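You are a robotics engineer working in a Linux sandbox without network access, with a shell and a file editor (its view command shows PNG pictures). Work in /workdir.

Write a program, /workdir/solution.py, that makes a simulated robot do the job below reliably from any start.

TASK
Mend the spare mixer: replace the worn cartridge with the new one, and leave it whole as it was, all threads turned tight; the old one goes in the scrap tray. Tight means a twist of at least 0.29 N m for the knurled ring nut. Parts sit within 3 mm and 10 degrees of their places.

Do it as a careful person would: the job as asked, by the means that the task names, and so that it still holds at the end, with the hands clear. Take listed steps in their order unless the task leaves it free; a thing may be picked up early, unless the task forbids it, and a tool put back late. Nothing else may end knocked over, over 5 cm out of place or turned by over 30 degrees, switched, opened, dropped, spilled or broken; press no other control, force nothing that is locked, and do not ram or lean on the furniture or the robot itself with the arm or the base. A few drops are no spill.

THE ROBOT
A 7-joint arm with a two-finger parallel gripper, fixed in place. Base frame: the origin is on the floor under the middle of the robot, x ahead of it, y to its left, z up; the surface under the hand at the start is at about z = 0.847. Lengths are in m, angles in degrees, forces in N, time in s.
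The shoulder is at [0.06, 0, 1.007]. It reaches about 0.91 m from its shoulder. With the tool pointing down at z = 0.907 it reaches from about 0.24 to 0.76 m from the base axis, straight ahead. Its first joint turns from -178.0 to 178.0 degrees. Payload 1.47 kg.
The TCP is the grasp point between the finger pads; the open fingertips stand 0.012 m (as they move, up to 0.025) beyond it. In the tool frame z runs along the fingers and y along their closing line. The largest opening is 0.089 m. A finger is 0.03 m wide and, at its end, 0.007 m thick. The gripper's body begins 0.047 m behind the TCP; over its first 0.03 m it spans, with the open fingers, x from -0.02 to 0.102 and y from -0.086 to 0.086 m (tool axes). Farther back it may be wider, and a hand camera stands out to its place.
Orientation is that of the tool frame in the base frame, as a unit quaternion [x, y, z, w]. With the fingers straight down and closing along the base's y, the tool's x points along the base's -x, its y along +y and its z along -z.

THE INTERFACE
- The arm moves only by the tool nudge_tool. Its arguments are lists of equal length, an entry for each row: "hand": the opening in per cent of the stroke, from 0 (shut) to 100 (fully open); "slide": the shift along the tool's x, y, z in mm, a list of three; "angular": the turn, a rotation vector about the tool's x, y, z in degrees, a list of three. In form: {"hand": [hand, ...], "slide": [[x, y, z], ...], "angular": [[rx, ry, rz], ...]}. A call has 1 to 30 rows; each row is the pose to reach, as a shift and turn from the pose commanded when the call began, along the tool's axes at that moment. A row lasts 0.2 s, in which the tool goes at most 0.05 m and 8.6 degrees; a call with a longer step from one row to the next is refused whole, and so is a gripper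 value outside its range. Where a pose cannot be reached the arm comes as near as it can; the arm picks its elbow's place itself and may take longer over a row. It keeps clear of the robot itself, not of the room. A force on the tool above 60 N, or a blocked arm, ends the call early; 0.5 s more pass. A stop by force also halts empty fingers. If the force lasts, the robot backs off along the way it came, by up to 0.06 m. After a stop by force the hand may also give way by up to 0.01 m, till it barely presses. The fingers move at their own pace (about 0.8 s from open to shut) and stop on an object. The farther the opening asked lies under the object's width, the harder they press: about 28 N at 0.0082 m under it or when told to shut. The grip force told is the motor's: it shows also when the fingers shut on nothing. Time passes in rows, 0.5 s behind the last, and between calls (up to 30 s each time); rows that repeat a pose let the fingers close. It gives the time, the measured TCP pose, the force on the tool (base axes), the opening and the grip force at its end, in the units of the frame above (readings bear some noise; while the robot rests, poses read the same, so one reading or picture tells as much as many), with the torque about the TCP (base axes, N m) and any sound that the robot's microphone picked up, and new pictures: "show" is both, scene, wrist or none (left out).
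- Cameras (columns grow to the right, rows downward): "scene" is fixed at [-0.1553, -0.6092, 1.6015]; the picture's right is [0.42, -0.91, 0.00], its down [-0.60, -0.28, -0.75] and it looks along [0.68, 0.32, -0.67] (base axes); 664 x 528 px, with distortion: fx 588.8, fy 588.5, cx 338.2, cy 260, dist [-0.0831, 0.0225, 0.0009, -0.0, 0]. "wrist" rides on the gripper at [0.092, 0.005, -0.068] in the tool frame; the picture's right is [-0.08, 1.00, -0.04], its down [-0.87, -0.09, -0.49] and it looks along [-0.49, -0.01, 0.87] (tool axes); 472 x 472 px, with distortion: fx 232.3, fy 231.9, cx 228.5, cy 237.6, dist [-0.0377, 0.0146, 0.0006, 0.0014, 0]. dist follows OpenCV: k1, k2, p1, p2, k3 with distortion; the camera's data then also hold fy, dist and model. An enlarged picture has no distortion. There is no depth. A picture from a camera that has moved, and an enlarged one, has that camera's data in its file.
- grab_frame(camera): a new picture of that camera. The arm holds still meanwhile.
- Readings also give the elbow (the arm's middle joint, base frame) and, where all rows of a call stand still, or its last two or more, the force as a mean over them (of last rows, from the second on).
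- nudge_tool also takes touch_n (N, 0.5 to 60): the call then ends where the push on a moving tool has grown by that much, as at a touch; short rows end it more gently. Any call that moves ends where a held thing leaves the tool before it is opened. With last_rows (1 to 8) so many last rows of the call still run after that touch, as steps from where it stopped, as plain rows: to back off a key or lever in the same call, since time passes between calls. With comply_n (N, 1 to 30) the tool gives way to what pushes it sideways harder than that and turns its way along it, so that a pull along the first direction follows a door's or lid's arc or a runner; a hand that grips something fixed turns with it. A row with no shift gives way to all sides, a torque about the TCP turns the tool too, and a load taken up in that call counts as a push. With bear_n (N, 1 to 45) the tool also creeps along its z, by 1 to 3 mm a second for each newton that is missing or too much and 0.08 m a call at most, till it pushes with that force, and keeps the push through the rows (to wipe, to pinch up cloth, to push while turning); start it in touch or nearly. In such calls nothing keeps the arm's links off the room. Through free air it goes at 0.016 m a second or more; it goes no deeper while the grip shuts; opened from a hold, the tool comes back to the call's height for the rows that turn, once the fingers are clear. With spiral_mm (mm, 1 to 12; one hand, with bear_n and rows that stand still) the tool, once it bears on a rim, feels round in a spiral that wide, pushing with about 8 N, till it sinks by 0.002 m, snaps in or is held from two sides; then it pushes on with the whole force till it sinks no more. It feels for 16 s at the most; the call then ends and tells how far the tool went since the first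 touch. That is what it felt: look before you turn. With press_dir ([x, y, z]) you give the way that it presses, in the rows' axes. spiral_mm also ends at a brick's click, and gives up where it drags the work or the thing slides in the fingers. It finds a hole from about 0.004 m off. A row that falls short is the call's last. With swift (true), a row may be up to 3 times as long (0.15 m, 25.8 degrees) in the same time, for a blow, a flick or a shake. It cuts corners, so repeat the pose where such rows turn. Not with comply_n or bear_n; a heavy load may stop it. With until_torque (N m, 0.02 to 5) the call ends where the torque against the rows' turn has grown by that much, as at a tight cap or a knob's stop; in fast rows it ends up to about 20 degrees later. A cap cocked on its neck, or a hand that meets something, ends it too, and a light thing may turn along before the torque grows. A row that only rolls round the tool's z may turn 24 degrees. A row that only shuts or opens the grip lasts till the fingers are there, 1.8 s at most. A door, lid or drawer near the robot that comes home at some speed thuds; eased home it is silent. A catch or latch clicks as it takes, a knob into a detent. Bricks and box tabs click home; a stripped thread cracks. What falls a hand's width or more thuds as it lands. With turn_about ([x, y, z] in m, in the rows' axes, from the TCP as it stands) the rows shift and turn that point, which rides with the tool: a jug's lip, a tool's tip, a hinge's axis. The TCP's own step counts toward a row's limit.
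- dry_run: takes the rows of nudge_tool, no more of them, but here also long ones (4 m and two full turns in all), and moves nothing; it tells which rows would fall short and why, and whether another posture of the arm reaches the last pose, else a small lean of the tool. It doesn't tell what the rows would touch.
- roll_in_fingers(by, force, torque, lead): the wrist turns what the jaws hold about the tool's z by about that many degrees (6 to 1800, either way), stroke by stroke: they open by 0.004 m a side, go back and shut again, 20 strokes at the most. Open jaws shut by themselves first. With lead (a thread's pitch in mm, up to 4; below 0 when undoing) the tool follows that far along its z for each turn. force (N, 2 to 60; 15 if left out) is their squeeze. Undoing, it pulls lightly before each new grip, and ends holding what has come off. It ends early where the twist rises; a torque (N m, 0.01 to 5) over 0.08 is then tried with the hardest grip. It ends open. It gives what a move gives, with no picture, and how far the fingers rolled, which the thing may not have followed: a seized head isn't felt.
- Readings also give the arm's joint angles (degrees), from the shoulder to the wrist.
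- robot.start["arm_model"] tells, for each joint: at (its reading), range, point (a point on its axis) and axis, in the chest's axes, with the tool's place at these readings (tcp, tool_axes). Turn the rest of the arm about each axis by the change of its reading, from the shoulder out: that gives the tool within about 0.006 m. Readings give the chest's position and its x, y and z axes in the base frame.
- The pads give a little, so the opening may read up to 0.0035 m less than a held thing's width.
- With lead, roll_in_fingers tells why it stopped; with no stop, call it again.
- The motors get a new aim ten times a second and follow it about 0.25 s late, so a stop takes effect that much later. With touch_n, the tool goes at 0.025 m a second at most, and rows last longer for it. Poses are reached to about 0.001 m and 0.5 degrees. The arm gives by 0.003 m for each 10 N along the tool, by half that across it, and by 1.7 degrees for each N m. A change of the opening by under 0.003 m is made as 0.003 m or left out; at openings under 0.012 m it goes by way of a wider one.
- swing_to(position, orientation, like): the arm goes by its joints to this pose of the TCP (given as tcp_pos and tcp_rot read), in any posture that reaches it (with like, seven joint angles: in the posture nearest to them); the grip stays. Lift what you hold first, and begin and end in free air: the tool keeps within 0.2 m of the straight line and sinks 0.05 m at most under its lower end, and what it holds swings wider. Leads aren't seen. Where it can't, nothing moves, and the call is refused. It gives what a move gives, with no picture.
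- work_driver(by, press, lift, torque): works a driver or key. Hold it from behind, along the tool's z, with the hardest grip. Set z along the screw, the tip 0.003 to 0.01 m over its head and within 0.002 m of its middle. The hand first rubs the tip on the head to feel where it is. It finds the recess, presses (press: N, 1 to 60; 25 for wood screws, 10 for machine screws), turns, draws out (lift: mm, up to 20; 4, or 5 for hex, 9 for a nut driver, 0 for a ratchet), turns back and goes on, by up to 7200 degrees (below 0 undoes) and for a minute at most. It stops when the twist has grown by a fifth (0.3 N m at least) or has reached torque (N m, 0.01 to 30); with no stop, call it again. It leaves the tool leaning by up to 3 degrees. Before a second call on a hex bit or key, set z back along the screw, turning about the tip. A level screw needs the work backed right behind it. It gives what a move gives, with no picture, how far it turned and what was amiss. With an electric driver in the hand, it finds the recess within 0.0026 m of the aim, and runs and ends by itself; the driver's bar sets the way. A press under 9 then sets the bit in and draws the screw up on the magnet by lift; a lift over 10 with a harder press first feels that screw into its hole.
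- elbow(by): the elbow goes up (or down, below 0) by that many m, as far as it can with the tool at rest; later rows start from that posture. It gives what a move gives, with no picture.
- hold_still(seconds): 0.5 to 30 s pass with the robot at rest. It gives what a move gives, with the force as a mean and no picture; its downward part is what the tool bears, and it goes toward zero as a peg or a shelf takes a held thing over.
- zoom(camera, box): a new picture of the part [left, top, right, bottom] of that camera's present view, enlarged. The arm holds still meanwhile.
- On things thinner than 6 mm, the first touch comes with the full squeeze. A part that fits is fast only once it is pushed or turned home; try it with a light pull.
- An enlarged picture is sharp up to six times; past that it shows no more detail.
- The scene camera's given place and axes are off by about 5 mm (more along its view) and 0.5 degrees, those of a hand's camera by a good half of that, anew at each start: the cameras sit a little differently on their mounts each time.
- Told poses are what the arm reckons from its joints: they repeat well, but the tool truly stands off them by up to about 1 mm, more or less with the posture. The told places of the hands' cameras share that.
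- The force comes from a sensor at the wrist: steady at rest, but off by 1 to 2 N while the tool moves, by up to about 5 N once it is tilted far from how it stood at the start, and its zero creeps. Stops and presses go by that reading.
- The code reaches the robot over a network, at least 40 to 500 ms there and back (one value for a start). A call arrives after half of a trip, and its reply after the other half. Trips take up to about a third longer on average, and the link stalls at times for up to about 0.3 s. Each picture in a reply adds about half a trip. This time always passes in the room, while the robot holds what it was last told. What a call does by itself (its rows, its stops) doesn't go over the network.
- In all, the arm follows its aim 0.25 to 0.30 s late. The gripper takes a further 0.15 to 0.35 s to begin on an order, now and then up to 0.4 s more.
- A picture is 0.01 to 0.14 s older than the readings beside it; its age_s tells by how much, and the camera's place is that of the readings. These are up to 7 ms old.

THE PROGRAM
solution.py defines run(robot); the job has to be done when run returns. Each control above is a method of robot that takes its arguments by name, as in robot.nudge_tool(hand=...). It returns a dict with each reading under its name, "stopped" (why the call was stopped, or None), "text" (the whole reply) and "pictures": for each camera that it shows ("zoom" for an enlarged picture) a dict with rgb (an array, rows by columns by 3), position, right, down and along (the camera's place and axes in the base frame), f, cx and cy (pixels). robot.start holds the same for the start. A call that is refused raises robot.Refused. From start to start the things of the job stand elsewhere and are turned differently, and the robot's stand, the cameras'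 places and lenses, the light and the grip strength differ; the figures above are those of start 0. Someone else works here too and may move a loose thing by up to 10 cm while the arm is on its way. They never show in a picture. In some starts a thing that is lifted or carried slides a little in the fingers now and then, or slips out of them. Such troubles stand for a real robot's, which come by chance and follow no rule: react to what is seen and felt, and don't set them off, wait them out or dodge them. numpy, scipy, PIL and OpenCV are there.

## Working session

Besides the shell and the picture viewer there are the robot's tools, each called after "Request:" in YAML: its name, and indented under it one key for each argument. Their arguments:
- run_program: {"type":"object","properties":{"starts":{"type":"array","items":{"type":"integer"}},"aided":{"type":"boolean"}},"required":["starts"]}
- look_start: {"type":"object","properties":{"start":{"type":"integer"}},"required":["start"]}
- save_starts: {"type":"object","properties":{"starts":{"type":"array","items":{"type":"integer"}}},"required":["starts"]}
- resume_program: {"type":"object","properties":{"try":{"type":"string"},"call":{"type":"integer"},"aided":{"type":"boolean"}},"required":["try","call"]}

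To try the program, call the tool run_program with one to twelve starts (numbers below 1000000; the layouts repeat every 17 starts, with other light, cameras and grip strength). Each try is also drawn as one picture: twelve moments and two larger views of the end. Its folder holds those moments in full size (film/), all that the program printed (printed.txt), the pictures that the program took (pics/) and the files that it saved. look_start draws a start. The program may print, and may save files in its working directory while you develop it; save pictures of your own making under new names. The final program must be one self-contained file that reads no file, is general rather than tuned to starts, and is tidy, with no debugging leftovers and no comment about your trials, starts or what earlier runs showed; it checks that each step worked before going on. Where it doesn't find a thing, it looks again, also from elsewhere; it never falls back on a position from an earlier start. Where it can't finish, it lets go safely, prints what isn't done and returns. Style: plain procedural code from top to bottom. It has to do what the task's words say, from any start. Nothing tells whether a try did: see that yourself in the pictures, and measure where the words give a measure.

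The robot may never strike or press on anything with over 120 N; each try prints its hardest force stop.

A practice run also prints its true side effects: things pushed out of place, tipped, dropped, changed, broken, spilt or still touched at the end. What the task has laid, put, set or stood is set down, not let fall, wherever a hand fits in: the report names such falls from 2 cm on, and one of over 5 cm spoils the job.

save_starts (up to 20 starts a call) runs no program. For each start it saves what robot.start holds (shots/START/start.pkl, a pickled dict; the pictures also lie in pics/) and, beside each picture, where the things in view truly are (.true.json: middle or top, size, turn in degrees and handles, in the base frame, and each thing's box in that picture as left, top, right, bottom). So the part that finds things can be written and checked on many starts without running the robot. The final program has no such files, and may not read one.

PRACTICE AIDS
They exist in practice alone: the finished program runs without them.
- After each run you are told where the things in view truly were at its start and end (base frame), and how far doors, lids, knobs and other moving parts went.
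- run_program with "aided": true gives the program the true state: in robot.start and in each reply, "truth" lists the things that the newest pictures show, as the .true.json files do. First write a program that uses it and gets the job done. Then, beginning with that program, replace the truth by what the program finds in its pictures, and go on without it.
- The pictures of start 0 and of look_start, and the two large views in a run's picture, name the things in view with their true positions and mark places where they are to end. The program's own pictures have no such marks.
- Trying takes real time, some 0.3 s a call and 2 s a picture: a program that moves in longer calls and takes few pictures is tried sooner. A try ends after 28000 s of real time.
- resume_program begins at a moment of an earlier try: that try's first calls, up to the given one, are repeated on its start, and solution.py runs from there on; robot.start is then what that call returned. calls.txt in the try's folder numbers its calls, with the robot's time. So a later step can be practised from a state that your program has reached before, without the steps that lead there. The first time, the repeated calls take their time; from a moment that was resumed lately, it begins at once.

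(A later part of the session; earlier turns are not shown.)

View /workdir/dev/v.png

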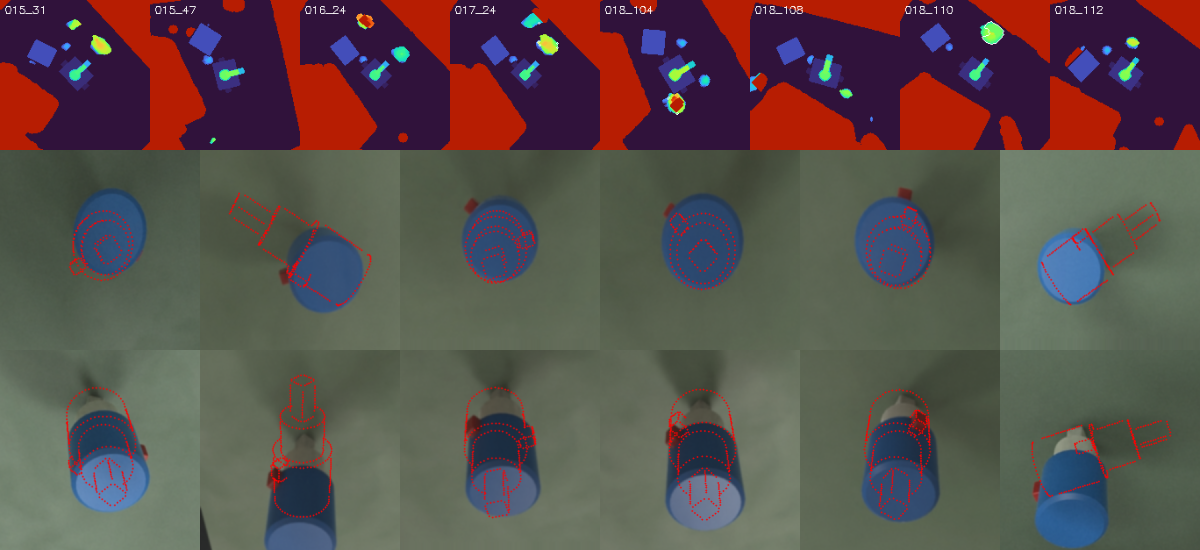

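```bash
cd /workdir && ls . dev && sed -n 1,420p dev/core.py
```

```text
.:
__pycache__
dev
pics
runs
shots
solution.py
start0

dev:
a1.py
cal.pkl
cal.py
core.py
core_v1.py
core_v2.py
d2.py
data.py
dbg.py
drop.py
e1.py
e2.py
e3.py
e4.py
e5.py
e6.py
fits.pkl
geo1.py
lib0.py
lib1.py
m_scene_0.png
m_scene_1.png
m_scene_2.png
m_wrist_0.png
m_wrist_1.png
m_wrist_2.png
mont.py
mt.py
pr.sh
pull.py
rec.sh
s1.py
s10.py
s11.py
s2.py
s3.py
s4.py
s5.py
s6.py
s7.py
s8.py
s9.py
shapes.py
sum.sh
sum1.py
t1.py
t2.py
t3.py
t4.py
t5.py
t6.py
tab.py
v.png
v1.png
vis.py
vis2.py
"""Replaces the worn cartridge of a mixer tap.

The hand camera finds the work by colour and by fitting the outlines of the parts to its pictures; touch gives the
mixer's exact axis and heights. Lever, shroud and ring nut come off and are stood on free spots, the worn cartridge is
set in the scrap tray, the new one goes in, and the three parts go back on.

Lengths are in metres and angles in degrees. Shapes are in millimetres and are scaled to the mixer at hand.
"""
from types import SimpleNamespace

import cv2
import numpy as np
from scipy.spatial.transform import Rotation

# A shape has a turned profile ("lathe": radius, z), blocks with and without sharp edges ("bars" and "screens": x0, x1,
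# half width, z0, z1, rise along x) and flat circles ("marks": x, y, radius, z). Handle, spout and lug point along x.
LEVER = {"lathe": [(21.3, 0), (21.3, 25.4), (18.25, 28.45)], "bars": [(15, 77.8, 7.2, 21.3, 23.8, 10.2)],
         "marks": [(8.3, 5.1, 2.35, 28.45), (8.3, -5.1, 2.35, 28.45)]}
SHROUD = {"lathe": [(23.8, 0), (23.8, 25.2), (21.8, 28.6)], "marks": [(0, 0, 9.8, 28.6), (0, 0, 21.5, 0)]}
NUT = {"lathe": [(20.6, 0), (20.6, 21.2)], "marks": [(0, 0, 9.6, 21.2), (0, 0, 17, 0)]}
CARTRIDGE = {"lathe": [(12.65, 1.6), (12.65, 29.45), (9.15, 29.45), (9.15, 46.65)],
             "bars": [(-3.5, 3.5, 3.5, 46.65, 63.4, 0), (10, 16, 2.35, 21.85, 29.3, 0)]}
BOARD = {"bars": [(-60.7, 60.7, 75.75, 0, 15, 0)]}
STAND = {"lathe": [(28.4, 15), (23.8, 24.6), (23.8, 91.2), (16, 110)], "bars": [(-50.5, 70.85, 75.75, 0, 15, 0)],
         "screens": [(0, 112, 11, 50, 88, 0), (-12, 12, 100, 0, 8, 0)]}
MIXER = {"lathe": [(28.4, 15), (23.8, 24.6), (23.8, 91.2), (23.8, 116.4), (21.8, 119.8), (9, 119.8), (9, 124.45),
                   (21.3, 124.45), (21.3, 149.8), (18.25, 152.9)],
         "bars": STAND["bars"] + [(15, 77.8, 7.2, 145.7, 148.3, 10.2)], "screens": STAND["screens"],
         "marks": [(8.3, 5.1, 2.35, 152.9), (8.3, -5.1, 2.35, 152.9)]}

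# seat: height of the part's foot on the mixer; top: its own height on the axis; shoulder: the level above which it is
# gripped; width: its width there; waist: the level at which it is gripped when it lies on its side; entry: below this
# height over the seat it can no longer catch on a rim; rests: the tilts and spins in which it can come to rest.
RING_RESTS = [(0, 0), (90, 0), (180, 0)]
PARTS = {
    "lever": SimpleNamespace(shape=LEVER, seat=124.45, top=28.45, shoulder=0, width=42.2, waist=-3, entry=3.5,
                             rests=[(0, 0), (90, 80), (90, -80), (183, 0)]),
    "shroud": SimpleNamespace(shape=SHROUD, seat=91.2, top=28.6, shoulder=0, width=47.2, waist=16, entry=5,
                              rests=RING_RESTS),
    "nut": SimpleNamespace(shape=NUT, seat=98.5, top=21.2, shoulder=0, width=40.5, waist=16, entry=3, rests=RING_RESTS),
    "worn cartridge": SimpleNamespace(shape=CARTRIDGE, seat=81, top=63.4, shoulder=30, width=18, waist=18, entry=26,
                                      rests=[(0, 0), (90, 60), (90, 135), (90, -135), (90, -60)]),
}
PARTS["new cartridge"] = PARTS["worn cartridge"]
STEM_TOP = 145          # mm
NUT_TIGHT = 92          # mm, foot of the nut when it is screwed home
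PITCH = 1.5             # mm

# Log ratios red/green and blue/green, less those of the table: middle and half width.
TINTS = {"table": ((0, 0), (0.052, 0.1)), "wood": ((0.3, -0.19), (0.14, 0.15)),
         "red": ((0.95, -0.05), (0.4, 0.5)), "blue": ((-0.3, 0.7), (0.55, 0.45))}
MIXER_PLAY = [0.01, 0.01, 0.01, 0, 0, 0.05, 0.05, 0.05]       # how far a rough fit of the mixer may be off
MOUNT_PLAY = [0.002, 0.002, 0.004, 0.004, 0.004, 0.004]     # how far the camera may sit off its data, m and rad

SHOULDER = np.array([0.06, 0, 1.007])
ARM_LENGTH = 0.642              # from the shoulder to the wrist joint
WRIST_UP, WRIST_IN = 0.247, 0.076   # the wrist joint behind the TCP, and off the tool's axis
FLIP = np.diag([1.0, -1, -1])   # between the tool's axes and the hand's, whose z is up when the fingers point down
TIPS = 0.0245                   # nearly shut fingertips beyond the TCP
OPENING = 0.0889
MAX_TWIST = 155
CELL = 0.005
UP = np.array([0, 0, 1.0])

arm = SimpleNamespace()
site = SimpleNamespace()


class Mishap(Exception):
    """A step did not come out as it should."""


# ---------------------------------------------------------------- geometry

def unit(angle):
    return np.array([np.cos(np.radians(angle)), np.sin(np.radians(angle)), 0 * angle]).T


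def heading(v):
    return np.degrees(np.arctan2(v[..., 1], v[..., 0]))


def wrap(angle):
    return (angle + 180) % 360 - 180


def apart(a, b):
    return np.linalg.norm((a - b)[..., :2], axis=-1)


def turn(axes, angles):
    return Rotation.from_euler(axes, angles, degrees=True).as_matrix()


def grid(*spans):
    """All points of a box round zero; a span is half the length and the step."""
    axes = [np.arange(-round(half / step), round(half / step) + 1) * step for half, step in spans]
    return np.stack(np.meshgrid(*axes, indexing="ij"), -1).reshape(-1, len(axes))


def upright(shape, p, yaw, scale):
    """A body: a shape with its place, its turn, and its scale across and along its z."""
    return {"shape": shape, "p": np.array(p, float), "R": turn("z", yaw), "scale": np.array(scale, float)}


def placed(body, points):
    return body["p"] + np.asarray(points) @ (body["R"] * body["scale"][[0, 0, 1]] / 1000).T


def carried(body, p, R):
    """The body as seen from outside a frame that stands at p, R."""
    return dict(body, p=p + R @ body["p"], R=R @ body["R"])


def yaw_of(body):
    return heading(body["R"][:, 0])


def pieces(body):
    """The corner points of the body's convex pieces."""
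    shape, groups = body["shape"], []
    for x0, x1, half, z0, z1, rise in shape.get("bars", []) + shape.get("screens", []):
        groups.append([(x, y, z + lift) for x, lift in ((x0, 0), (x1, rise)) for y in (-half, half) for z in (z0, z1)])
    if "lathe" in shape:
        groups.append(np.vstack([r * unit(np.arange(0, 360, 30)) + z * UP for r, z in shape["lathe"]]))
    return [placed(body, group) for group in groups]


def inside(shape, points, skin=0.3):
    x, y, z = np.moveaxis(points, -1, 0)
    hit = np.zeros(x.shape, bool)
    if "lathe" in shape:
        radii, levels = np.array(shape["lathe"], float).T
        hit = np.hypot(x, y) + skin < np.minimum(*(np.interp(z + dz, levels, radii, 0, 0) for dz in (-skin, skin)))
    for x0, x1, half, z0, z1, rise in shape.get("bars", []) + shape.get("screens", []):
        level = z - rise * (x - x0) / (x1 - x0)
        hit |= (x > x0 + skin) & (x < x1 - skin) & (abs(y) < half - skin) & (level > z0 + skin) & (level < z1 - skin)
    return hit


def outline(shape, eye, step):
    """Points and tangents of those edges of a shape that an eye sees."""
    lathe = shape.get("lathe", [])
    lines, points, tangents = [], [], []
    for (r, z0), (_, z1) in zip(lathe, lathe[1:]):
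        if z1 - z0 > 8 and np.hypot(*eye[:2]) > 1.5 * r:
            for side in (1, -1):
                flank = r * unit(heading(eye) + side * np.degrees(np.arccos(r / np.hypot(*eye[:2]))))
                lines.append((flank + z0 * UP, flank + z1 * UP))
    for x0, x1, half, z0, z1, rise in shape.get("bars", []):
        low, top = ([(x0, -half, z), (x1, -half, z + rise), (x1, half, z + rise), (x0, half, z)] for z in (z0, z1))
        lines += [*zip(top, top[1:] + top[:1]), *zip(low, low[1:] + low[:1]), *zip(low, top)]
    for a, b in np.array(lines, float):
        length = np.linalg.norm(b - a)
        count = int(np.clip(length, 8, 70) / step)
        points.append(a + np.linspace(0.15, 0.85, count)[:, None] * (b - a))
        tangents.append(np.tile((b - a) / length, (count, 1)))
    for x, y, r, z in shape.get("marks", []) + [(0, 0, r, z) for r, z in lathe]:
        angles = np.linspace(0, 360, int(max(6.3 * r, 30) / step), endpoint=False)
        points.append((x, y, z) + r * unit(angles))
        tangents.append(unit(angles + 90))
    points, tangents = np.vstack(points), np.vstack(tangents)
    rays = (eye - points) / np.linalg.norm(eye - points, axis=1)[:, None]
    hidden = inside(shape, points + np.geomspace(0.7, 170, 40)[:, None, None] * rays).any(0)
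    seen = ~hidden & (abs((rays * tangents).sum(1)) < 0.96)
    return points[seen], tangents[seen]


# ---------------------------------------------------------------- pictures

def as_view(picture):
    """An undistorted, smoothed picture with its pinhole camera and a field of edge directions."""
    K = np.array([[picture["f"], 0, picture["cx"]], [0, picture.get("fy", picture["f"]), picture["cy"]], [0, 0, 1.0]])
    rgb = np.ascontiguousarray(picture["rgb"])
    if "dist" in picture:
        maps = cv2.initUndistortRectifyMap(K, np.array(picture["dist"], float), None, K, rgb.shape[1::-1], cv2.CV_32FC1)
        rgb = cv2.remap(rgb, *maps, cv2.INTER_LINEAR, borderMode=cv2.BORDER_REPLICATE)
    tone = cv2.GaussianBlur(rgb.astype(np.float32), (0, 0), 1.0)
    logs = np.log(tone + 12)
    gx, gy = (cv2.Sobel(logs, cv2.CV_32F, *order, scale=0.125) for order in ((1, 0), (0, 1)))
    xx, yy, xy = (gx * gx).sum(2), (gy * gy).sum(2), (gx * gy).sum(2)
    grain = np.sqrt(np.percentile(xx + yy, 35))
    edges = np.dstack([xx - yy, 2 * xy]) / (xx + yy + (3 * grain + 0.01) ** 2)[..., None]
    return {"K": K, "eye": np.array(picture["position"], float),
            "axes": np.array([picture["right"], picture["down"], picture["along"]], float).T,
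            "tone": tone, "chroma": cv2.GaussianBlur(logs[..., [0, 2]] - logs[..., [1]], (0, 0), 0.8),
            "grain": grain, "edges": edges.astype(np.float32)}


def remount(view, fix):
    """The view with its camera shifted and turned along its own axes."""
    return dict(view, eye=view["eye"] + view["axes"] @ fix[:3],
                axes=view["axes"] @ Rotation.from_rotvec(fix[3:]).as_matrix())


def project(view, points):
    h = (points - view["eye"]) @ (view["axes"] @ view["K"].T)
    return h[..., :2] / np.maximum(h[..., 2:], 1e-3)


def sample(image, uv):
    uv = np.clip(uv, -9, 9999).astype(np.float32)
    return cv2.remap(image, uv[..., 0], uv[..., 1], cv2.INTER_LINEAR)


def likeness(view, colour):
    """How like a colour each pixel is, from 0 to 1. The table round the work serves as the white balance."""
    seen = sample(view["chroma"], project(view, site.cells[50:-50:4, 50:-50:4])).reshape(-1, 2)
    seen = seen[seen.any(1)]
    if len(seen) < 20:
        seen = view["chroma"][::20, ::20].reshape(-1, 2)
    table = np.median(seen[seen[:, 0] <= np.percentile(seen[:, 0], 60)], 0)
    middle, width = TINTS[colour]
    return 0.5 ** ((((view["chroma"] - table - middle) / width) ** 2).sum(2) ** 2).astype(np.float32)


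def edge_points(view, body, step):
    """The body's visible edge points: in its own frame, in the picture, and their normals there."""
    eye = 1000 * body["R"].T @ (view["eye"] - body["p"]) / body["scale"][[0, 0, 1]]
    points, tangents = outline(body["shape"], eye, step)
    uv = project(view, placed(body, points))
    along = project(view, placed(body, points + 0.1 * tangents)) - uv
    return points, uv, along[:, ::-1] * [1, -1] / (np.linalg.norm(along, axis=1)[:, None] + 1e-9)


def match(views, bodies, shifts, slack):
    """Moves each body by the shift at which its edges best follow the pictures' and ranks them, best first."""
    fields, ranked = [], []
    for view in views:
        blur = max(1.0, slack * view["K"][0, 0] / np.linalg.norm(bodies[0]["p"] - view["eye"]))
        fields.append(cv2.GaussianBlur(view["edges"], (0, 0), blur) * float(np.hypot(1, blur / 2)))
    for body in bodies:
        total = np.zeros(len(shifts))
        for view, field in zip(views, fields):
            points, _, n = edge_points(view, body, 4.0)
            seen = sample(field, project(view, placed(body, points) + shifts[:, None]))
            along = seen[..., 0] * (n[:, 0] ** 2 - n[:, 1] ** 2) + seen[..., 1] * 2 * n[:, 0] * n[:, 1]
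            total += np.minimum(along, 1).mean(1)
        ranked.append(dict(body, p=body["p"] + shifts[total.argmax()], score=total.max() / len(views)))
    return sorted(ranked, key=lambda body: -body["score"])


def nearest_edges(view, uv, normals, reach):
    """For each point the pixels along its normal to the nearest edge, and how clear that edge is."""
    offsets = np.arange(-np.ceil(reach) - 2, np.ceil(reach) + 2.5, 0.5)
    across, side = uv[:, None] + offsets[:, None] * normals[:, None], normals[:, None, ::-1] * [1, -1]
    line = np.mean([sample(view["tone"], across + k * side) for k in (-3, -1.5, 0, 1.5, 3)], 0)
    step = np.linalg.norm(line[:, 2:] - line[:, :-2], axis=2)
    left, mid, right = step[:, :-2], step[:, 1:-1], step[:, 2:]
    contrast = (mid / (line[:, 2:-2].mean(2) + 12)) ** 2
    clear = contrast / (contrast + (2 * view["grain"] + 0.01) ** 2) * (mid >= left) * (mid > right)
    best = np.arange(len(uv)), (clear * np.exp(-(offsets[2:-2] / reach) ** 2)).argmax(1)
    fraction = 0.25 * (right[best] - left[best]) / np.maximum(2 * mid[best] - left[best] - right[best], 1e-6)
    within = ((uv > reach + 5) & (uv < np.array(view["tone"].shape[1::-1]) - reach - 6)).all(1)
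    return offsets[2:-2][best[1]] + np.clip(fraction, -0.5, 0.5), clear[best] * within


def nudged(body, x):
    return dict(body, p=body["p"] + x[:3], R=Rotation.from_rotvec(x[3:6]).as_matrix() @ body["R"],
                scale=body["scale"] + x[6:8])


def refine(views, body, play, slack):
    """Draws the body's edges onto the pictures'; its score is the share of them that land.

    play tells how far these may be off: place (3), turn (3, rad), scale (2) and the camera's mount (6). Each single
    camera may also be a little off to its sides.
    """
    play = np.diag(np.r_[play, np.zeros(14 - len(play)), [0.0004] * 2 * len(views)])
    play = play[play.any(1)]
    q = np.zeros(len(play))
    for share in (1, 1, 1, 0.7, 0.7, 0.5, 0.5, 0.35, 0.25, 0.2, 0.15, 0.1, 0.1):
        trials = np.vstack([q @ play, q @ play + 0.01 * play])
        bodies = [nudged(body, x) for x in trials]
        A, b, hits = [np.eye(len(q))], [-q], []
        for i, view in enumerate(views):
            reach = max(2.0, share * slack * view["K"][0, 0] / np.linalg.norm(body["p"] - view["eye"]))
            cameras = [remount(view, x[8:14] + np.r_[x[14 + 2 * i:16 + 2 * i], 0, 0, 0, 0]) for x in trials]
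            points, uv, normals = edge_points(cameras[0], bodies[0], 1.5)
            miss, clear = nearest_edges(view, uv, normals, reach)
            weight = clear / (1 + (2 * miss / reach) ** 2) / (1.2 + 0.15 * reach)
            moved = np.array([project(camera, placed(trial, points)) for camera, trial in zip(cameras, bodies)])
            A.append(((moved[1:] - uv) * normals).sum(2).T / 0.01 * weight[:, None])
            b.append(miss * weight)
            hits.append((clear > 0.4) & (abs(miss) < 1.5))
        q += np.linalg.lstsq(np.vstack(A), np.concatenate(b), rcond=None)[0]
    return dict(nudged(body, q @ play), mount=(q @ play)[8:14], score=np.concatenate(hits).mean())


# ---------------------------------------------------------------- the arm

def hand_pose():
    return np.array(arm.reply["tcp_pos"], float), Rotation.from_quat(arm.reply["tcp_rot"]).as_matrix() @ FLIP


def tcp():
    return hand_pose()[0]


def force():
    return np.array(arm.reply.get("mean force", arm.reply["force"]), float)


def stance(p, yaw, lean=0):
    """A pose as radius and bearing from the shoulder, height, the wrist's twist, and the lean toward the camera."""
    bearing = heading(p - SHOULDER)
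    return np.stack(np.broadcast_arrays(apart(p, SHOULDER), bearing, p[..., 2], wrap(bearing - yaw), lean), -1)


def stance_now():
    p, R = hand_pose()
    return stance(p, heading(R[:, 1]) - 90, np.degrees(np.arctan2(R[2, 0], R[2, 2])))


def pose_of(stances):
    radius, bearing, z, twist, lean = np.asarray(stances).T
    p = SHOULDER + (radius * unit(bearing).T).T + np.multiply.outer(z - SHOULDER[2], UP)
    return p, turn("ZY", np.array([bearing - twist, -lean]).T)


def wrists(stances):
    """Where the wrist joint stands in each stance, seen from the shoulder."""
    places, turns = pose_of(stances)
    across = np.cross(turns[..., 2], np.cross(unit(stances[..., 1]), turns[..., 2]))
    across /= np.linalg.norm(across, axis=-1, keepdims=True)
    return places + WRIST_UP * turns[..., 2] - WRIST_IN * across - SHOULDER


def overreach(stances):
    return np.maximum(np.linalg.norm(wrists(stances), axis=-1) - ARM_LENGTH, 0)


def ceiling(stances):
    """The greatest height to which each stance can be raised."""
    x, y, z = wrists(stances).T
    return stances[..., 2] - z + np.sqrt(np.maximum(ARM_LENGTH ** 2 - x ** 2 - y ** 2, 0))


def raised(goal, by):
    return goal + [0, 0, by, 0, 0]


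def send(slides, turns=None, **options):
    """Runs rows, keeps track of what is heard and held, and tells why the call stopped, if it did."""
    turns = np.zeros((len(slides), 3)) if turns is None else turns
    arm.reply = arm.robot.nudge_tool(hand=[arm.hand] * len(slides), slide=np.asarray(slides, float).tolist(),
                                     angular=np.asarray(turns, float).tolist(), **options)
    text, stopped = arm.reply["text"], arm.reply["stopped"]
    if "snap" in text or "pop" in text:
        arm.snapped = text.rfind("snap") > text.rfind("pop")
    if arm.load and ("left the tool" in (stopped or "") or arm.reply["finger_gap"] < 0.003):
        name, arm.load = arm.load["name"], None
        if apart(tcp(), site.stand["p"]) < 0.06:
            site.parts[name] = seated(name)
        raise Mishap(f"the {name} slipped out of the fingers")
    return stopped


def follow(stances, step=0.03, **options):
    """Moves through the stances. A stop is an answer where a touch is asked for, and a mishap elsewhere."""
    path = [stance_now()]
    for goal in stances:
        d = goal - path[-1]
        length = np.linalg.norm([d[0], np.radians(d[1]) * max(goal[0], path[-1][0]), d[2]])
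        count = int(max(length / step, np.hypot(d[1] - d[3], d[4]) / 7)) + 1
        path += list(np.linspace(path[-1], goal, count + 1)[1:])
    for chunk in np.array_split(np.array(path[1:]), (len(path) + 22) // 24):
        (p, R), (places, turns) = hand_pose(), pose_of(chunk)
        stopped = send(1000 * (places - p) @ R @ FLIP, Rotation.from_matrix(R.T @ turns).as_rotvec(degrees=True) @ FLIP,
                       **options)
        if stopped and "touch_n" not in options:
            raise Mishap(stopped)
        if stopped:
            return stopped
    return None


def creep(stances):
    if follow(stances, 0.005, touch_n=5):
        raise Mishap("the hand met something on its way")


def settle(goal):
    """Goes to a stance and takes up what the joints' friction leaves over."""
    follow([goal], 0.015)
    for _ in range(3):
        if np.linalg.norm(tcp() - pose_of(goal)[0]) < 0.0005:
            break
        follow([goal + (stance_now() - goal) * [0.4, 0.4, 0.4, 0, 0]])


def swing(goal):
    """Goes by the joints to a stance in free air, with the elbow up and in line; tells whether the arm could."""
    p, R = pose_of(goal)
    try:
        arm.reply = arm.robot.swing_to(position=p.tolist(), like=[float(goal[1]), 0, 0, 90, 0, 90, float(goal[3])],
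                                       orientation=Rotation.from_matrix(R @ FLIP).as_quat().tolist())
    except arm.robot.Refused:
        return False
    return True


def go_to_height(z, step=0.02, **options):
    goal = stance_now()
    goal[2] = z
    return follow([goal], step, **options)


def shift(by):
    """A small step that ends at rest, so that the force reads true."""
    return send([1000 * np.asarray(by) @ hand_pose()[1] @ FLIP] * 3)


def roll(angle, sink=0, step=22, **options):
    """Turns the wrist clockwise, as seen from above, while it sinks by so many millimetres."""
    shares = np.linspace(0, 1, int(abs(angle) / step) + 2)[1:, None]
    return send(shares * sink * UP, shares * angle * UP, **options)


def jaws(gap):
```

```bash
cd /workdir && sed -n 420,860p dev/core.py
```

```text
def jaws(gap):
    arm.hand = float(np.clip(100 * gap / OPENING, 0, 100))
    send([[0, 0, 0]])


def force_at_rest():
    shift([0, 0, 0])
    return force()


def give_way(load):
    """The sideways step that takes most of this load off the tool."""
    return 0.0001 * load * [1, 1, 0] * (np.hypot(*load[:2]) > 2.5)


def ease(zero):
    """Lets the arm's springiness out, so that it does not jump when the fingers open."""
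    for _ in range(12):
        load = force() - zero
        if np.linalg.norm(load) < 4:
            break
        shift(give_way(load) + 0.0003 * load[2] * UP)


def push(z, limit, zero):
    """Pushes down ever harder, up to a force, and tells whether the tool got to a height or a snap was heard."""
    for _ in range(25):
        load = force() - zero
        if tcp()[2] < z or arm.snapped:
            return True
        if load[2] > limit or shift(give_way(load) - min(0.003, 0.0004 * (limit + 4 - load[2])) * UP):
            break
    return False


def pull(z, zero):
    """Pulls the held part up to a height, and tells whether it came.

    Where the shoulder can pull no harder, the elbow goes aside to lighten its load. After that the part is wriggled.
    """
    span, stalls = arm.reply["finger_gap"], 0
    for _ in range(40):
        before, load = tcp()[2], force() - zero
        if stalls > 4 or arm.reply["finger_gap"] < span - 0.004:
            break
        if before > z:
            return True
        shift(give_way(load) + 0.003 * UP)
        if tcp()[2] < before + 0.001 and load[2] - 1.5 < (force() - zero)[2] < -15:
            stalls += 1
            shift(give_way(force() - zero))
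            if stalls == 1:
                arm.reply = arm.robot.elbow(by=-0.055)
            else:
                for angle in (6, -12, 6):
                    roll(angle, step=3)
    return False


def wide_view():
    return remount(as_view(arm.robot.grab_frame(camera="wrist")["pictures"]["wrist"]), arm.mount)


def close_view(point, radius):
    """An enlarged view of a ball round a point."""
    p, R = hand_pose()
    local = R.T @ (point - p)
    size = np.array(arm.camera["tone"].shape[1::-1])
    half = radius * arm.camera["K"][0, 0] / ((local - arm.camera["eye"]) @ arm.camera["axes"][:, 2])
    half = np.clip(half, 25, size.min() / 2 - 1)
    middle = np.clip(project(arm.camera, local), half, size - half)
    reply = arm.robot.zoom(camera="wrist", box=[int(v) for v in (*(middle - half), *(middle + half))])
    return remount(as_view(reply["pictures"]["zoom"]), arm.mount)


# ---------------------------------------------------------------- the map of the table

def disc(radius):
    return cv2.getStructuringElement(cv2.MORPH_ELLIPSE, (2 * radius + 1, 2 * radius + 1))


def filled(size, corners):
    return cv2.fillConvexPoly(np.zeros(size[:2], np.uint8), cv2.convexHull(np.int32(np.clip(corners, -9e3, 9e3))), 1)


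def cell_of(points):
    return np.clip(np.round((points - site.cells[0, 0])[..., :2] / CELL).astype(int), 0, len(site.cells) - 1)


def lookup(chart, points):
    return chart[tuple(np.moveaxis(cell_of(points), -1, 0))]


def centre_map(centre):
    site.cells = centre + grid((110 * CELL, CELL), (110 * CELL, CELL), (0, 1)).reshape(221, 221, 3)


def overlay(views, masks, level):
    """The sum of the views' masks on a plane at that level over the table."""
    return sum(sample(mask, project(view, site.cells + level * UP)) for view, mask in zip(views, masks))


def peaks(heat, radius):
    """The strength and place of each blob of about this radius, strongest first."""
    heat = np.subtract(*(cv2.GaussianBlur(np.float32(heat), (0, 0), k * radius / CELL) for k in (0.7, 1.8)))
    tops = (heat == cv2.dilate(heat, disc(int(1.5 * radius / CELL)))) & (heat > 0.15 * heat.max())
    return sorted(zip(heat[tops], site.cells[tops]), key=lambda peak: -peak[0])[:12]


def find_tray():
    votes = overlay(site.views, [likeness(view, "red") for view in site.views], 0.02)
    for _, place in peaks(votes ** 2, 0.06):
        middle = tuple(cell_of(place))
        labels = cv2.connectedComponents(np.uint8(votes > 0.6 * cv2.dilate(votes, disc(5))[middle]))[1]
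        label = cv2.dilate(np.float32(labels), disc(5))[middle]
        centre, (length, width), yaw = cv2.minAreaRect(np.float32(site.cells[labels == label][:, :2]))
        solid = (labels == label).sum() * CELL ** 2 > 0.7 * length * width
        if solid and 0.075 < min(length, width) and max(length, width) < 0.19:
            shape = {"bars": [(-500 * length, 500 * length, 500 * width, 0, 28, 0)]}
            return upright(shape, [*centre, place[2]], yaw, [1, 1])
    raise Mishap("the scrap tray is not in sight")


def open_ground(view):
    """Where a picture shows the bare table, the board or the tray."""
    mask = np.uint8((likeness(view, "table") > 0.5) & (np.linalg.norm(view["edges"], axis=2) < 0.65))
    for body, colour in ((site.stand, "wood"), (site.tray, "red")):
        area = cv2.dilate(filled(mask.shape, project(view, pieces(body)[0])), disc(4))
        mask |= cv2.dilate(area & (likeness(view, colour) > 0.3), disc(5))
    return cv2.dilate(cv2.erode(mask, disc(2)), disc(3))


def afloat(masks, free, level):
    """Where something at this level hides free ground in two views: the lid of a glass jar, say."""
    unfingered, votes = cv2.erode(np.max(masks, 0), disc(4)), 0
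    for view, mask in zip(site.views, masks):
        behind = site.cells + (site.cells - view["eye"]) * level / (view["eye"][2] - site.cells[0, 0, 2] - level)
        votes += overlay([view], [unfingered & ~mask], level) & lookup(free, behind)
    return cv2.dilate(cv2.erode(np.uint8((votes >= 2) & (overlay(site.views, masks, level) == 0)), disc(4)), disc(6))


def draw_map():
    """Carves the space over the table: it is free wherever two views see open ground through it."""
    site.tray = find_tray()
    masks = [open_ground(view) for view in site.views]
    solid = np.uint8(overlay(site.views, masks, 0.01) < 2)
    free, overhang = 1 - solid, cv2.dilate(solid, disc(4))
    site.heights = np.zeros(solid.shape, np.float32)
    for level in np.arange(0.01, 0.3, 0.01):
        solid = cv2.dilate(solid, disc(1)) & overhang | (level < 0.19 and afloat(masks, free, level))
        solid &= overlay(site.views, masks, level) < 2
        site.heights[solid > 0] = level + 0.015
    site.ground = np.float32(overlay(site.views, masks, 0.02))


def obstacles():
    """Heights over the table, the known things by their shapes, with a narrow, a fair and a wide margin."""
    known = np.zeros_like(site.heights)
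    for body in (site.stand, site.tray, *site.parts.values()):
        for corners in pieces(body):
            area = filled(known.shape, cell_of(corners)[:, ::-1])
            site.heights[cv2.dilate(area, disc(3)) > 0] = 0
            known = np.maximum(known, area * np.float32(corners[:, 2].max() - site.stand["p"][2]))
    return np.dstack([cv2.dilate(np.maximum(known, site.heights), disc(margin)) for margin in (1, 3, 6)])


def hand_points(gap):
    """Points on the underside of fingers, knuckles, body, camera, plug and wrist, and of what is held."""
    slabs = [(-0.015, 0.015, gap / 2 + 0.009, -0.024), (-0.015, 0.015, gap / 2 + 0.04, 0.02),
             (-0.03, 0.03, 0.086, 0.045), (0, 0.12, 0.03, 0.04), (-0.07, 0.05, 0.06, 0.08), (-0.1, 0.1, 0.1, 0.19)]
    points = [(x, y, z) for x0, x1, half, z in slabs for x in np.linspace(x0, x1, int((x1 - x0) / 0.02) + 2)
              for y in np.linspace(-half, half, int(half / 0.01) + 2)]
    for corners in pieces(arm.load) if arm.load else []:
        points += [*corners, corners.mean(0), arm.load["p"]]
    return np.array(points)


def hang(lean):
    """How far the hand, or what it holds, reaches under the TCP."""
    return -(hand_points(0) @ turn("y", -lean)[2]).min()


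def intrusion(stances, gap):
    """How far the hand would have to rise from each stance to clear all things, for each of the three margins."""
    places, turns = pose_of(stances)
    points = places[:, None] + hand_points(gap) @ turns.transpose(0, 2, 1)
    heights = lookup(obstacles(), points)
    return np.where(heights > 0, site.stand["p"][2] + heights - points[..., 2:], -1).max(1)


def awkwardness(stances, gap):
    """A cost for each stance: things in the way, the ends of the reach, the end of the wrist's range."""
    crowding = np.maximum(intrusion(stances, gap), 0) @ [100, 20, 2]
    strain = 5000 * overreach(stances) + 100 * np.maximum(0.3 - stances[:, 0], 0)
    return crowding + strain + 100 * (abs(stances[:, 3]) > MAX_TWIST) + 0.0002 * abs(stances[:, 3])


def travel(goal):
    """Goes up, across and down toward a stance, as far down as the map shows it clear."""
    start, routes, gap = stance_now(), [], arm.reply["finger_gap"]
    d = goal - start
    count = int(max(np.hypot(d[0], np.radians(d[1]) * goal[0]) / 0.022, np.hypot(d[1] - d[3], d[4]) / 6.5)) + 2
    for bend in (0, 0.07, 0.14, 0.21):
        path = np.linspace(start, goal, count + int(bend / 0.015))
        path[:, 0] -= np.minimum(bend * np.sin(np.linspace(0, np.pi, len(path))), np.maximum(path[:, 0] - 0.28, 0))
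        needed = path[:, 2] + intrusion(path, gap)[:, 1] + 0.02
        path[:, 2] = np.clip(ceiling(path), min(start[2], goal[2]), max(needed.max(), start[2], goal[2]))
        routes.append((30 * max((needed - path[:, 2]).max(), 0.01) + 100 * overreach(path).max() + bend, path))
    path = min(routes, key=lambda route: route[0])[1]
    if overreach(path[-1]) > 0.006 or path[-1, 2] < goal[2] - 0.03:
        raise Mishap("the place is out of reach")
    end = goal.copy()
    end[2] = min(path[-1, 2], goal[2] + max(intrusion(goal[None], gap)[0, 0] + 0.01, 0))
    if intrusion(path, gap)[:, 0].max() > 0:
        creep([*path, end])
    else:
        follow([*path, end])


def lower_to(goal):
    creep([goal])
    settle(goal)


def rise():
    """Straight up, till the fingers and what they hold are over the stem or the parts."""
    here = stance_now()
    over = level(STEM_TOP + 15 if apart(tcp(), site.stand["p"]) < 0.06 else 70)[2] + hang(here[4]) + 0.015
    go_to_height(max(here[2], min(over, ceiling(here))), 0.01)


def level(millimetres):
    """The point on the mixer's axis at this nominal height."""
    return placed(site.stand, millimetres * UP)


# ---------------------------------------------------------------- finding things

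def go_high():
    """Up to the height of the start, drawing the arm in as far as that needs."""
    here = stance_now()
    inner = min(here[0], WRIST_IN + np.sqrt((ARM_LENGTH - 0.007) ** 2 - (arm.high + WRIST_UP - SHOULDER[2]) ** 2))
    if here[2] < arm.high - 0.01:
        travel(np.array([inner, here[1], arm.high, here[3], 0]))


def survey():
    """Wide views from high up, from beyond the work, from its sides and from before it."""
    radius, bearing = stance(site.centre, 0)[:2]
    far = min(radius + 0.05, 0.15 + np.sqrt(0.63 ** 2 - (arm.high + 0.206 - SHOULDER[2]) ** 2))
    near, beside = max(radius - 0.25, 0.3), max(far - 0.2, 0.3)
    go_high()
    site.views = []
    for r, side, twist, lean in ((near, 22, -140, 0), (beside, 38, -45, 0), (far, 14, 0, 20), (far, -14, 0, 20),
                                 (beside, -38, 45, 0), (near, -22, 140, 0)):
        goal = np.array([r, bearing + side + site.swerve, arm.high, twist, lean])
        follow([goal], 0.04)
        if abs(arm.reply["joint angles"][0] - goal[1]) > 20:
            swing(goal)
        site.views.append(wide_view())


def look_at(point, radius, slant, twist):
    """An enlarged view of a ball round a point, from a handy stance near this twist that has a free line of sight."""
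    yaws, distances = np.tile(np.arange(0, 360, 15), 4), np.repeat([0.18, 0.22, 0.27, 0.33], 24)
    eyes = point + distances[:, None] * (np.sin(np.radians(slant)) * unit(yaws) + np.cos(np.radians(slant)) * UP)
    options = stance(eyes - turn("z", yaws[:, None]) @ arm.camera["eye"], yaws)
    sight = np.linspace(point, eyes, 24)[8:]
    hidden = (lookup(obstacles(), sight)[..., 0] > sight[..., 2] - level(0)[2]).any(0)
    cost = awkwardness(options, 0.07) + hidden + 4 * distances + 0.002 * abs(options[:, 3] - twist)
    travel(options[cost.argmin()])
    return close_view(point, radius)


def board_places(views):
    """Where the views agree on a wooden patch of the board's size, at any likely height, clearest first."""
    masks = [likeness(view, "wood") for view in views]
    found, places = [], []
    for height in np.arange(-0.12, 0.15, 0.015) if len(views) > 1 else [0.015]:
        found += [(value, place + height * UP) for value, place in peaks(overlay(views, masks, height) ** 2, 0.06)]
    for _, place in sorted(found, key=lambda peak: -peak[0]):
        if 0.38 < apart(place, SHOULDER) < 0.8 and all(apart(place, other) > 0.09 for other in places):
            places.append(place)
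    return places


def fit_mixer(views, place):
    """Fits the board, then the whole mixer on it, and with them the camera's seat on its bracket."""
    boards = [upright(BOARD, place + 0.015 * UP, yaw, [s, s]) for yaw in range(0, 180, 6) for s in (0.88, 0.97, 1.07)]
    board = match(views, boards, grid((0.056, 0.008), (0.056, 0.008), (0.06, 0.012)), 0.005)[0]
    board = refine(views, board, [0.02, 0.02, 0.02, 0, 0, 0.1, 0.1, 0], 0.012)
    wide = board["scale"][0]
    mixers = [upright(MIXER, board["p"] - 0.01 * wide * unit(yaw), yaw, [wide, tall])
              for yaw in (yaw_of(board), yaw_of(board) + 180) for tall in np.arange(0.76, 1.22, 0.02)]
    mixer = match(views, mixers, grid((0.004, 0.002), (0.004, 0.002), (0.009, 0.003)), 0.0015)[0]
    return refine(views, mixer, MIXER_PLAY + MOUNT_PLAY, 0.006)


def adopt(mixer, fix):
    """Takes this as the mixer's pose, with all its parts on it, and corrects the camera's mount."""
    arm.mount = arm.mount + fix
    site.views = [remount(view, fix) for view in site.views]
    site.stand = dict(mixer, shape=STAND)
    site.parts = {name: seated(name) for name in ("lever", "shroud", "nut", "worn cartridge")}
    centre_map(mixer["p"])
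    draw_map()
    site.first_ground = site.ground


def seated(name):
    return dict(site.stand, name=name, shape=PARTS[name].shape, p=level(PARTS[name].seat))


def first_guesses():
    """Places to look for the mixer: where the scene camera sees wood, where it points, and to either side of that."""
    along = site.scene["axes"][:, 2]
    aim = site.scene["eye"] + along * (arm.high - 0.375 - site.scene["eye"][2]) / along[2]
    centre_map(aim)
    return board_places([site.scene])[:2] + [SHOULDER + turn("z", side) @ (aim - SHOULDER) for side in (0, 30, -30)]


def find_mixer():
    """Surveys the next of the guessed places, maps the table round it and fits the mixer from close by."""
    site.centre = site.guesses.pop(0)
    site.guesses.append(site.centre)
    survey()
    site.stand = None
    centre_map(site.centre)
    places = board_places(site.views + [site.scene])[:4] or [site.centre]
    mixer = max((fit_mixer(site.views, place) for place in places), key=lambda fit: fit["score"])
    if mixer["score"] > 0.4 and apart(mixer["p"], site.centre) > 0.08:
        site.guesses.insert(0, mixer["p"])
        raise Mishap("the views are not centred on the mixer")
    if mixer["score"] < 0.5:
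        raise Mishap("the mixer is not in sight")
    adopt(mixer, mixer["mount"])
    views = [look_at(level(160), 0.09, slant, twist) for slant, twist in ((30, 85), (5, 0), (30, -85))]
    mixer = refine(site.views + views, mixer, MIXER_PLAY + MOUNT_PLAY, 0.006)
    if mixer["score"] < 0.62:
        raise Mishap("the close views do not show the mixer")
    adopt(mixer, mixer["mount"])


def covers(body, place):
    """Whether a place is over the body's first block: the mixer's board, or the tray."""
    x0, x1, half = body["shape"]["bars"][0][:3]
    x, y, _ = 1000 * body["R"].T @ (place - body["p"]) / body["scale"][0]
    return x0 < x < x1 and abs(y) < half


def floor_under(place):
    """The point on the board, the tray's bottom or the table at a place."""
    return np.array([*place[:2], level(15 if covers(site.stand, place) else 4 if covers(site.tray, place) else 0)[2]])


def middle_of(body):
    return placed(body, PARTS[body["name"]].top / 2 * UP)


def standing(body):
    return body["R"][2, 2] > 0.7


def on_mixer(place):
    return apart(place, site.stand["p"]) < 0.01


def resting_poses(name, floor):
    """The ways in which a part can stand or lie with its middle over a point. A ring keeps its last known yaw."""
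    poses, known = [], yaw_of(site.parts.get(name, site.stand))
    for tilt, spin in PARTS[name].rests:
        for yaw in range(0, 360, 10 if tilt == 90 or "bars" in PARTS[name].shape else 360):
            body = dict(seated(name), p=np.zeros(3), R=turn("ZYZ", [known + yaw, tilt, spin]))
            lowest = min(np.vstack(pieces(body))[:, 2].min(), 0)
            poses.append(dict(body, p=floor - [*middle_of(body)[:2], lowest], tilt=tilt))
    return poses


def inspect(name, place):
    """Looks closely at a place from two sides; gives the part's pose if it is there."""
    floor = floor_under(place)
    jaws(0.07)
    views = [look_at(floor + 0.025 * UP, 0.1 if name == "lever" else 0.06, slant, 9 * site.swerve) for slant in (0, 31)]
    poses = match(views, resting_poses(name, floor), grid((0.024, 0.0015), (0.024, 0.0015), (0, 1)), 0.001)
    fits = []
    for tilt in {tilt for tilt, _ in PARTS[name].rests}:
        play = [0.003, 0.003, 0.002, 0.05, 0.05, 0.2] if tilt else [0.003, 0.003, 0.001, 0, 0, 0.2]
        fits += [refine(views, pose, play, 0.003) for pose in [pose for pose in poses if pose["tilt"] == tilt][:3]]
    body = max(fits, key=lambda fit: fit["score"] + 0.04 * standing(fit))
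    if body["score"] < 0.58:
        return None
    if name == "new cartridge" and standing(body):
        yaws = yaw_of(body) + np.arange(0, 360, 90)
        lugs = np.array([placed(dict(body, R=turn("z", yaw)), [(14.3, y, 29) for y in (-1, 0, 1)]) for yaw in yaws])
        redness = sample(views[0]["chroma"], project(views[0], lugs))[..., 0].sum(1)
        body = refine(views, dict(body, R=turn("z", yaws[redness.argmax()])), [0.001, 0.001, 0.001, 0, 0, 0.1], 0.001)
    return body


def feel_top(name, press=False):
    """The height of a part's top on the mixer, by the fingertips. They press it home first if asked."""
    top = level((NUT_TIGHT if name == "nut" else PARTS[name].seat) + PARTS[name].top) + TIPS * UP
    options = stance(top, yaw_of(site.stand) + np.arange(0, 360, 15))
    goal = options[awkwardness(options, 0.03).argmin()]
    rise()
    jaws(width("new cartridge") + 0.007 if name in ("shroud", "nut") else 0)
    travel(raised(goal, 0.03))
    lower_to(raised(goal, 0.03))
    zero = force_at_rest()
    if follow([raised(goal, -0.014)], 0.002, touch_n=3) and press:
        push(0, 46, zero)
        ease(zero)
        settle(raised(goal, tcp()[2] - top[2] + 0.005))
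        follow([raised(goal, -0.014)], 0.002, touch_n=3)
    height = tcp()[2] - TIPS
    follow([raised(goal, 0.035)])
    return height


def feel_for(name):
    """Gives the part's pose if the fingertips meet it on the mixer, and notes how high it stood at first."""
    top = feel_top(name)
    proud = top + 0.0005 - level(PARTS[name].seat + PARTS[name].top)[2]
    if proud < (-0.0075 if name == "nut" else -0.003) * site.stand["scale"][1]:
        return None
    site.tops.setdefault(PARTS[name].seat, top)
    return carried(seated(name), proud * UP, np.eye(3))


def likely_places(name):
    """Where the last survey shows blue, for the new cartridge, or else ground that has come to be covered."""
    if name == "new cartridge":
        heat = overlay(site.views, [likeness(view, "blue") for view in site.views], 0.015) ** 2
    else:
        heat = (site.first_ground - site.ground) / np.maximum(site.first_ground, 3)
    known = np.array([corners.mean(0) for body in site.parts.values() for corners in pieces(body)] + [level(0)])
    return [place for _, place in peaks(heat, 0.015)
            if apart(known, place).min() > 0.028 and 0.2 < apart(place, SHOULDER) < 0.85][:4]


def find(name):
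```

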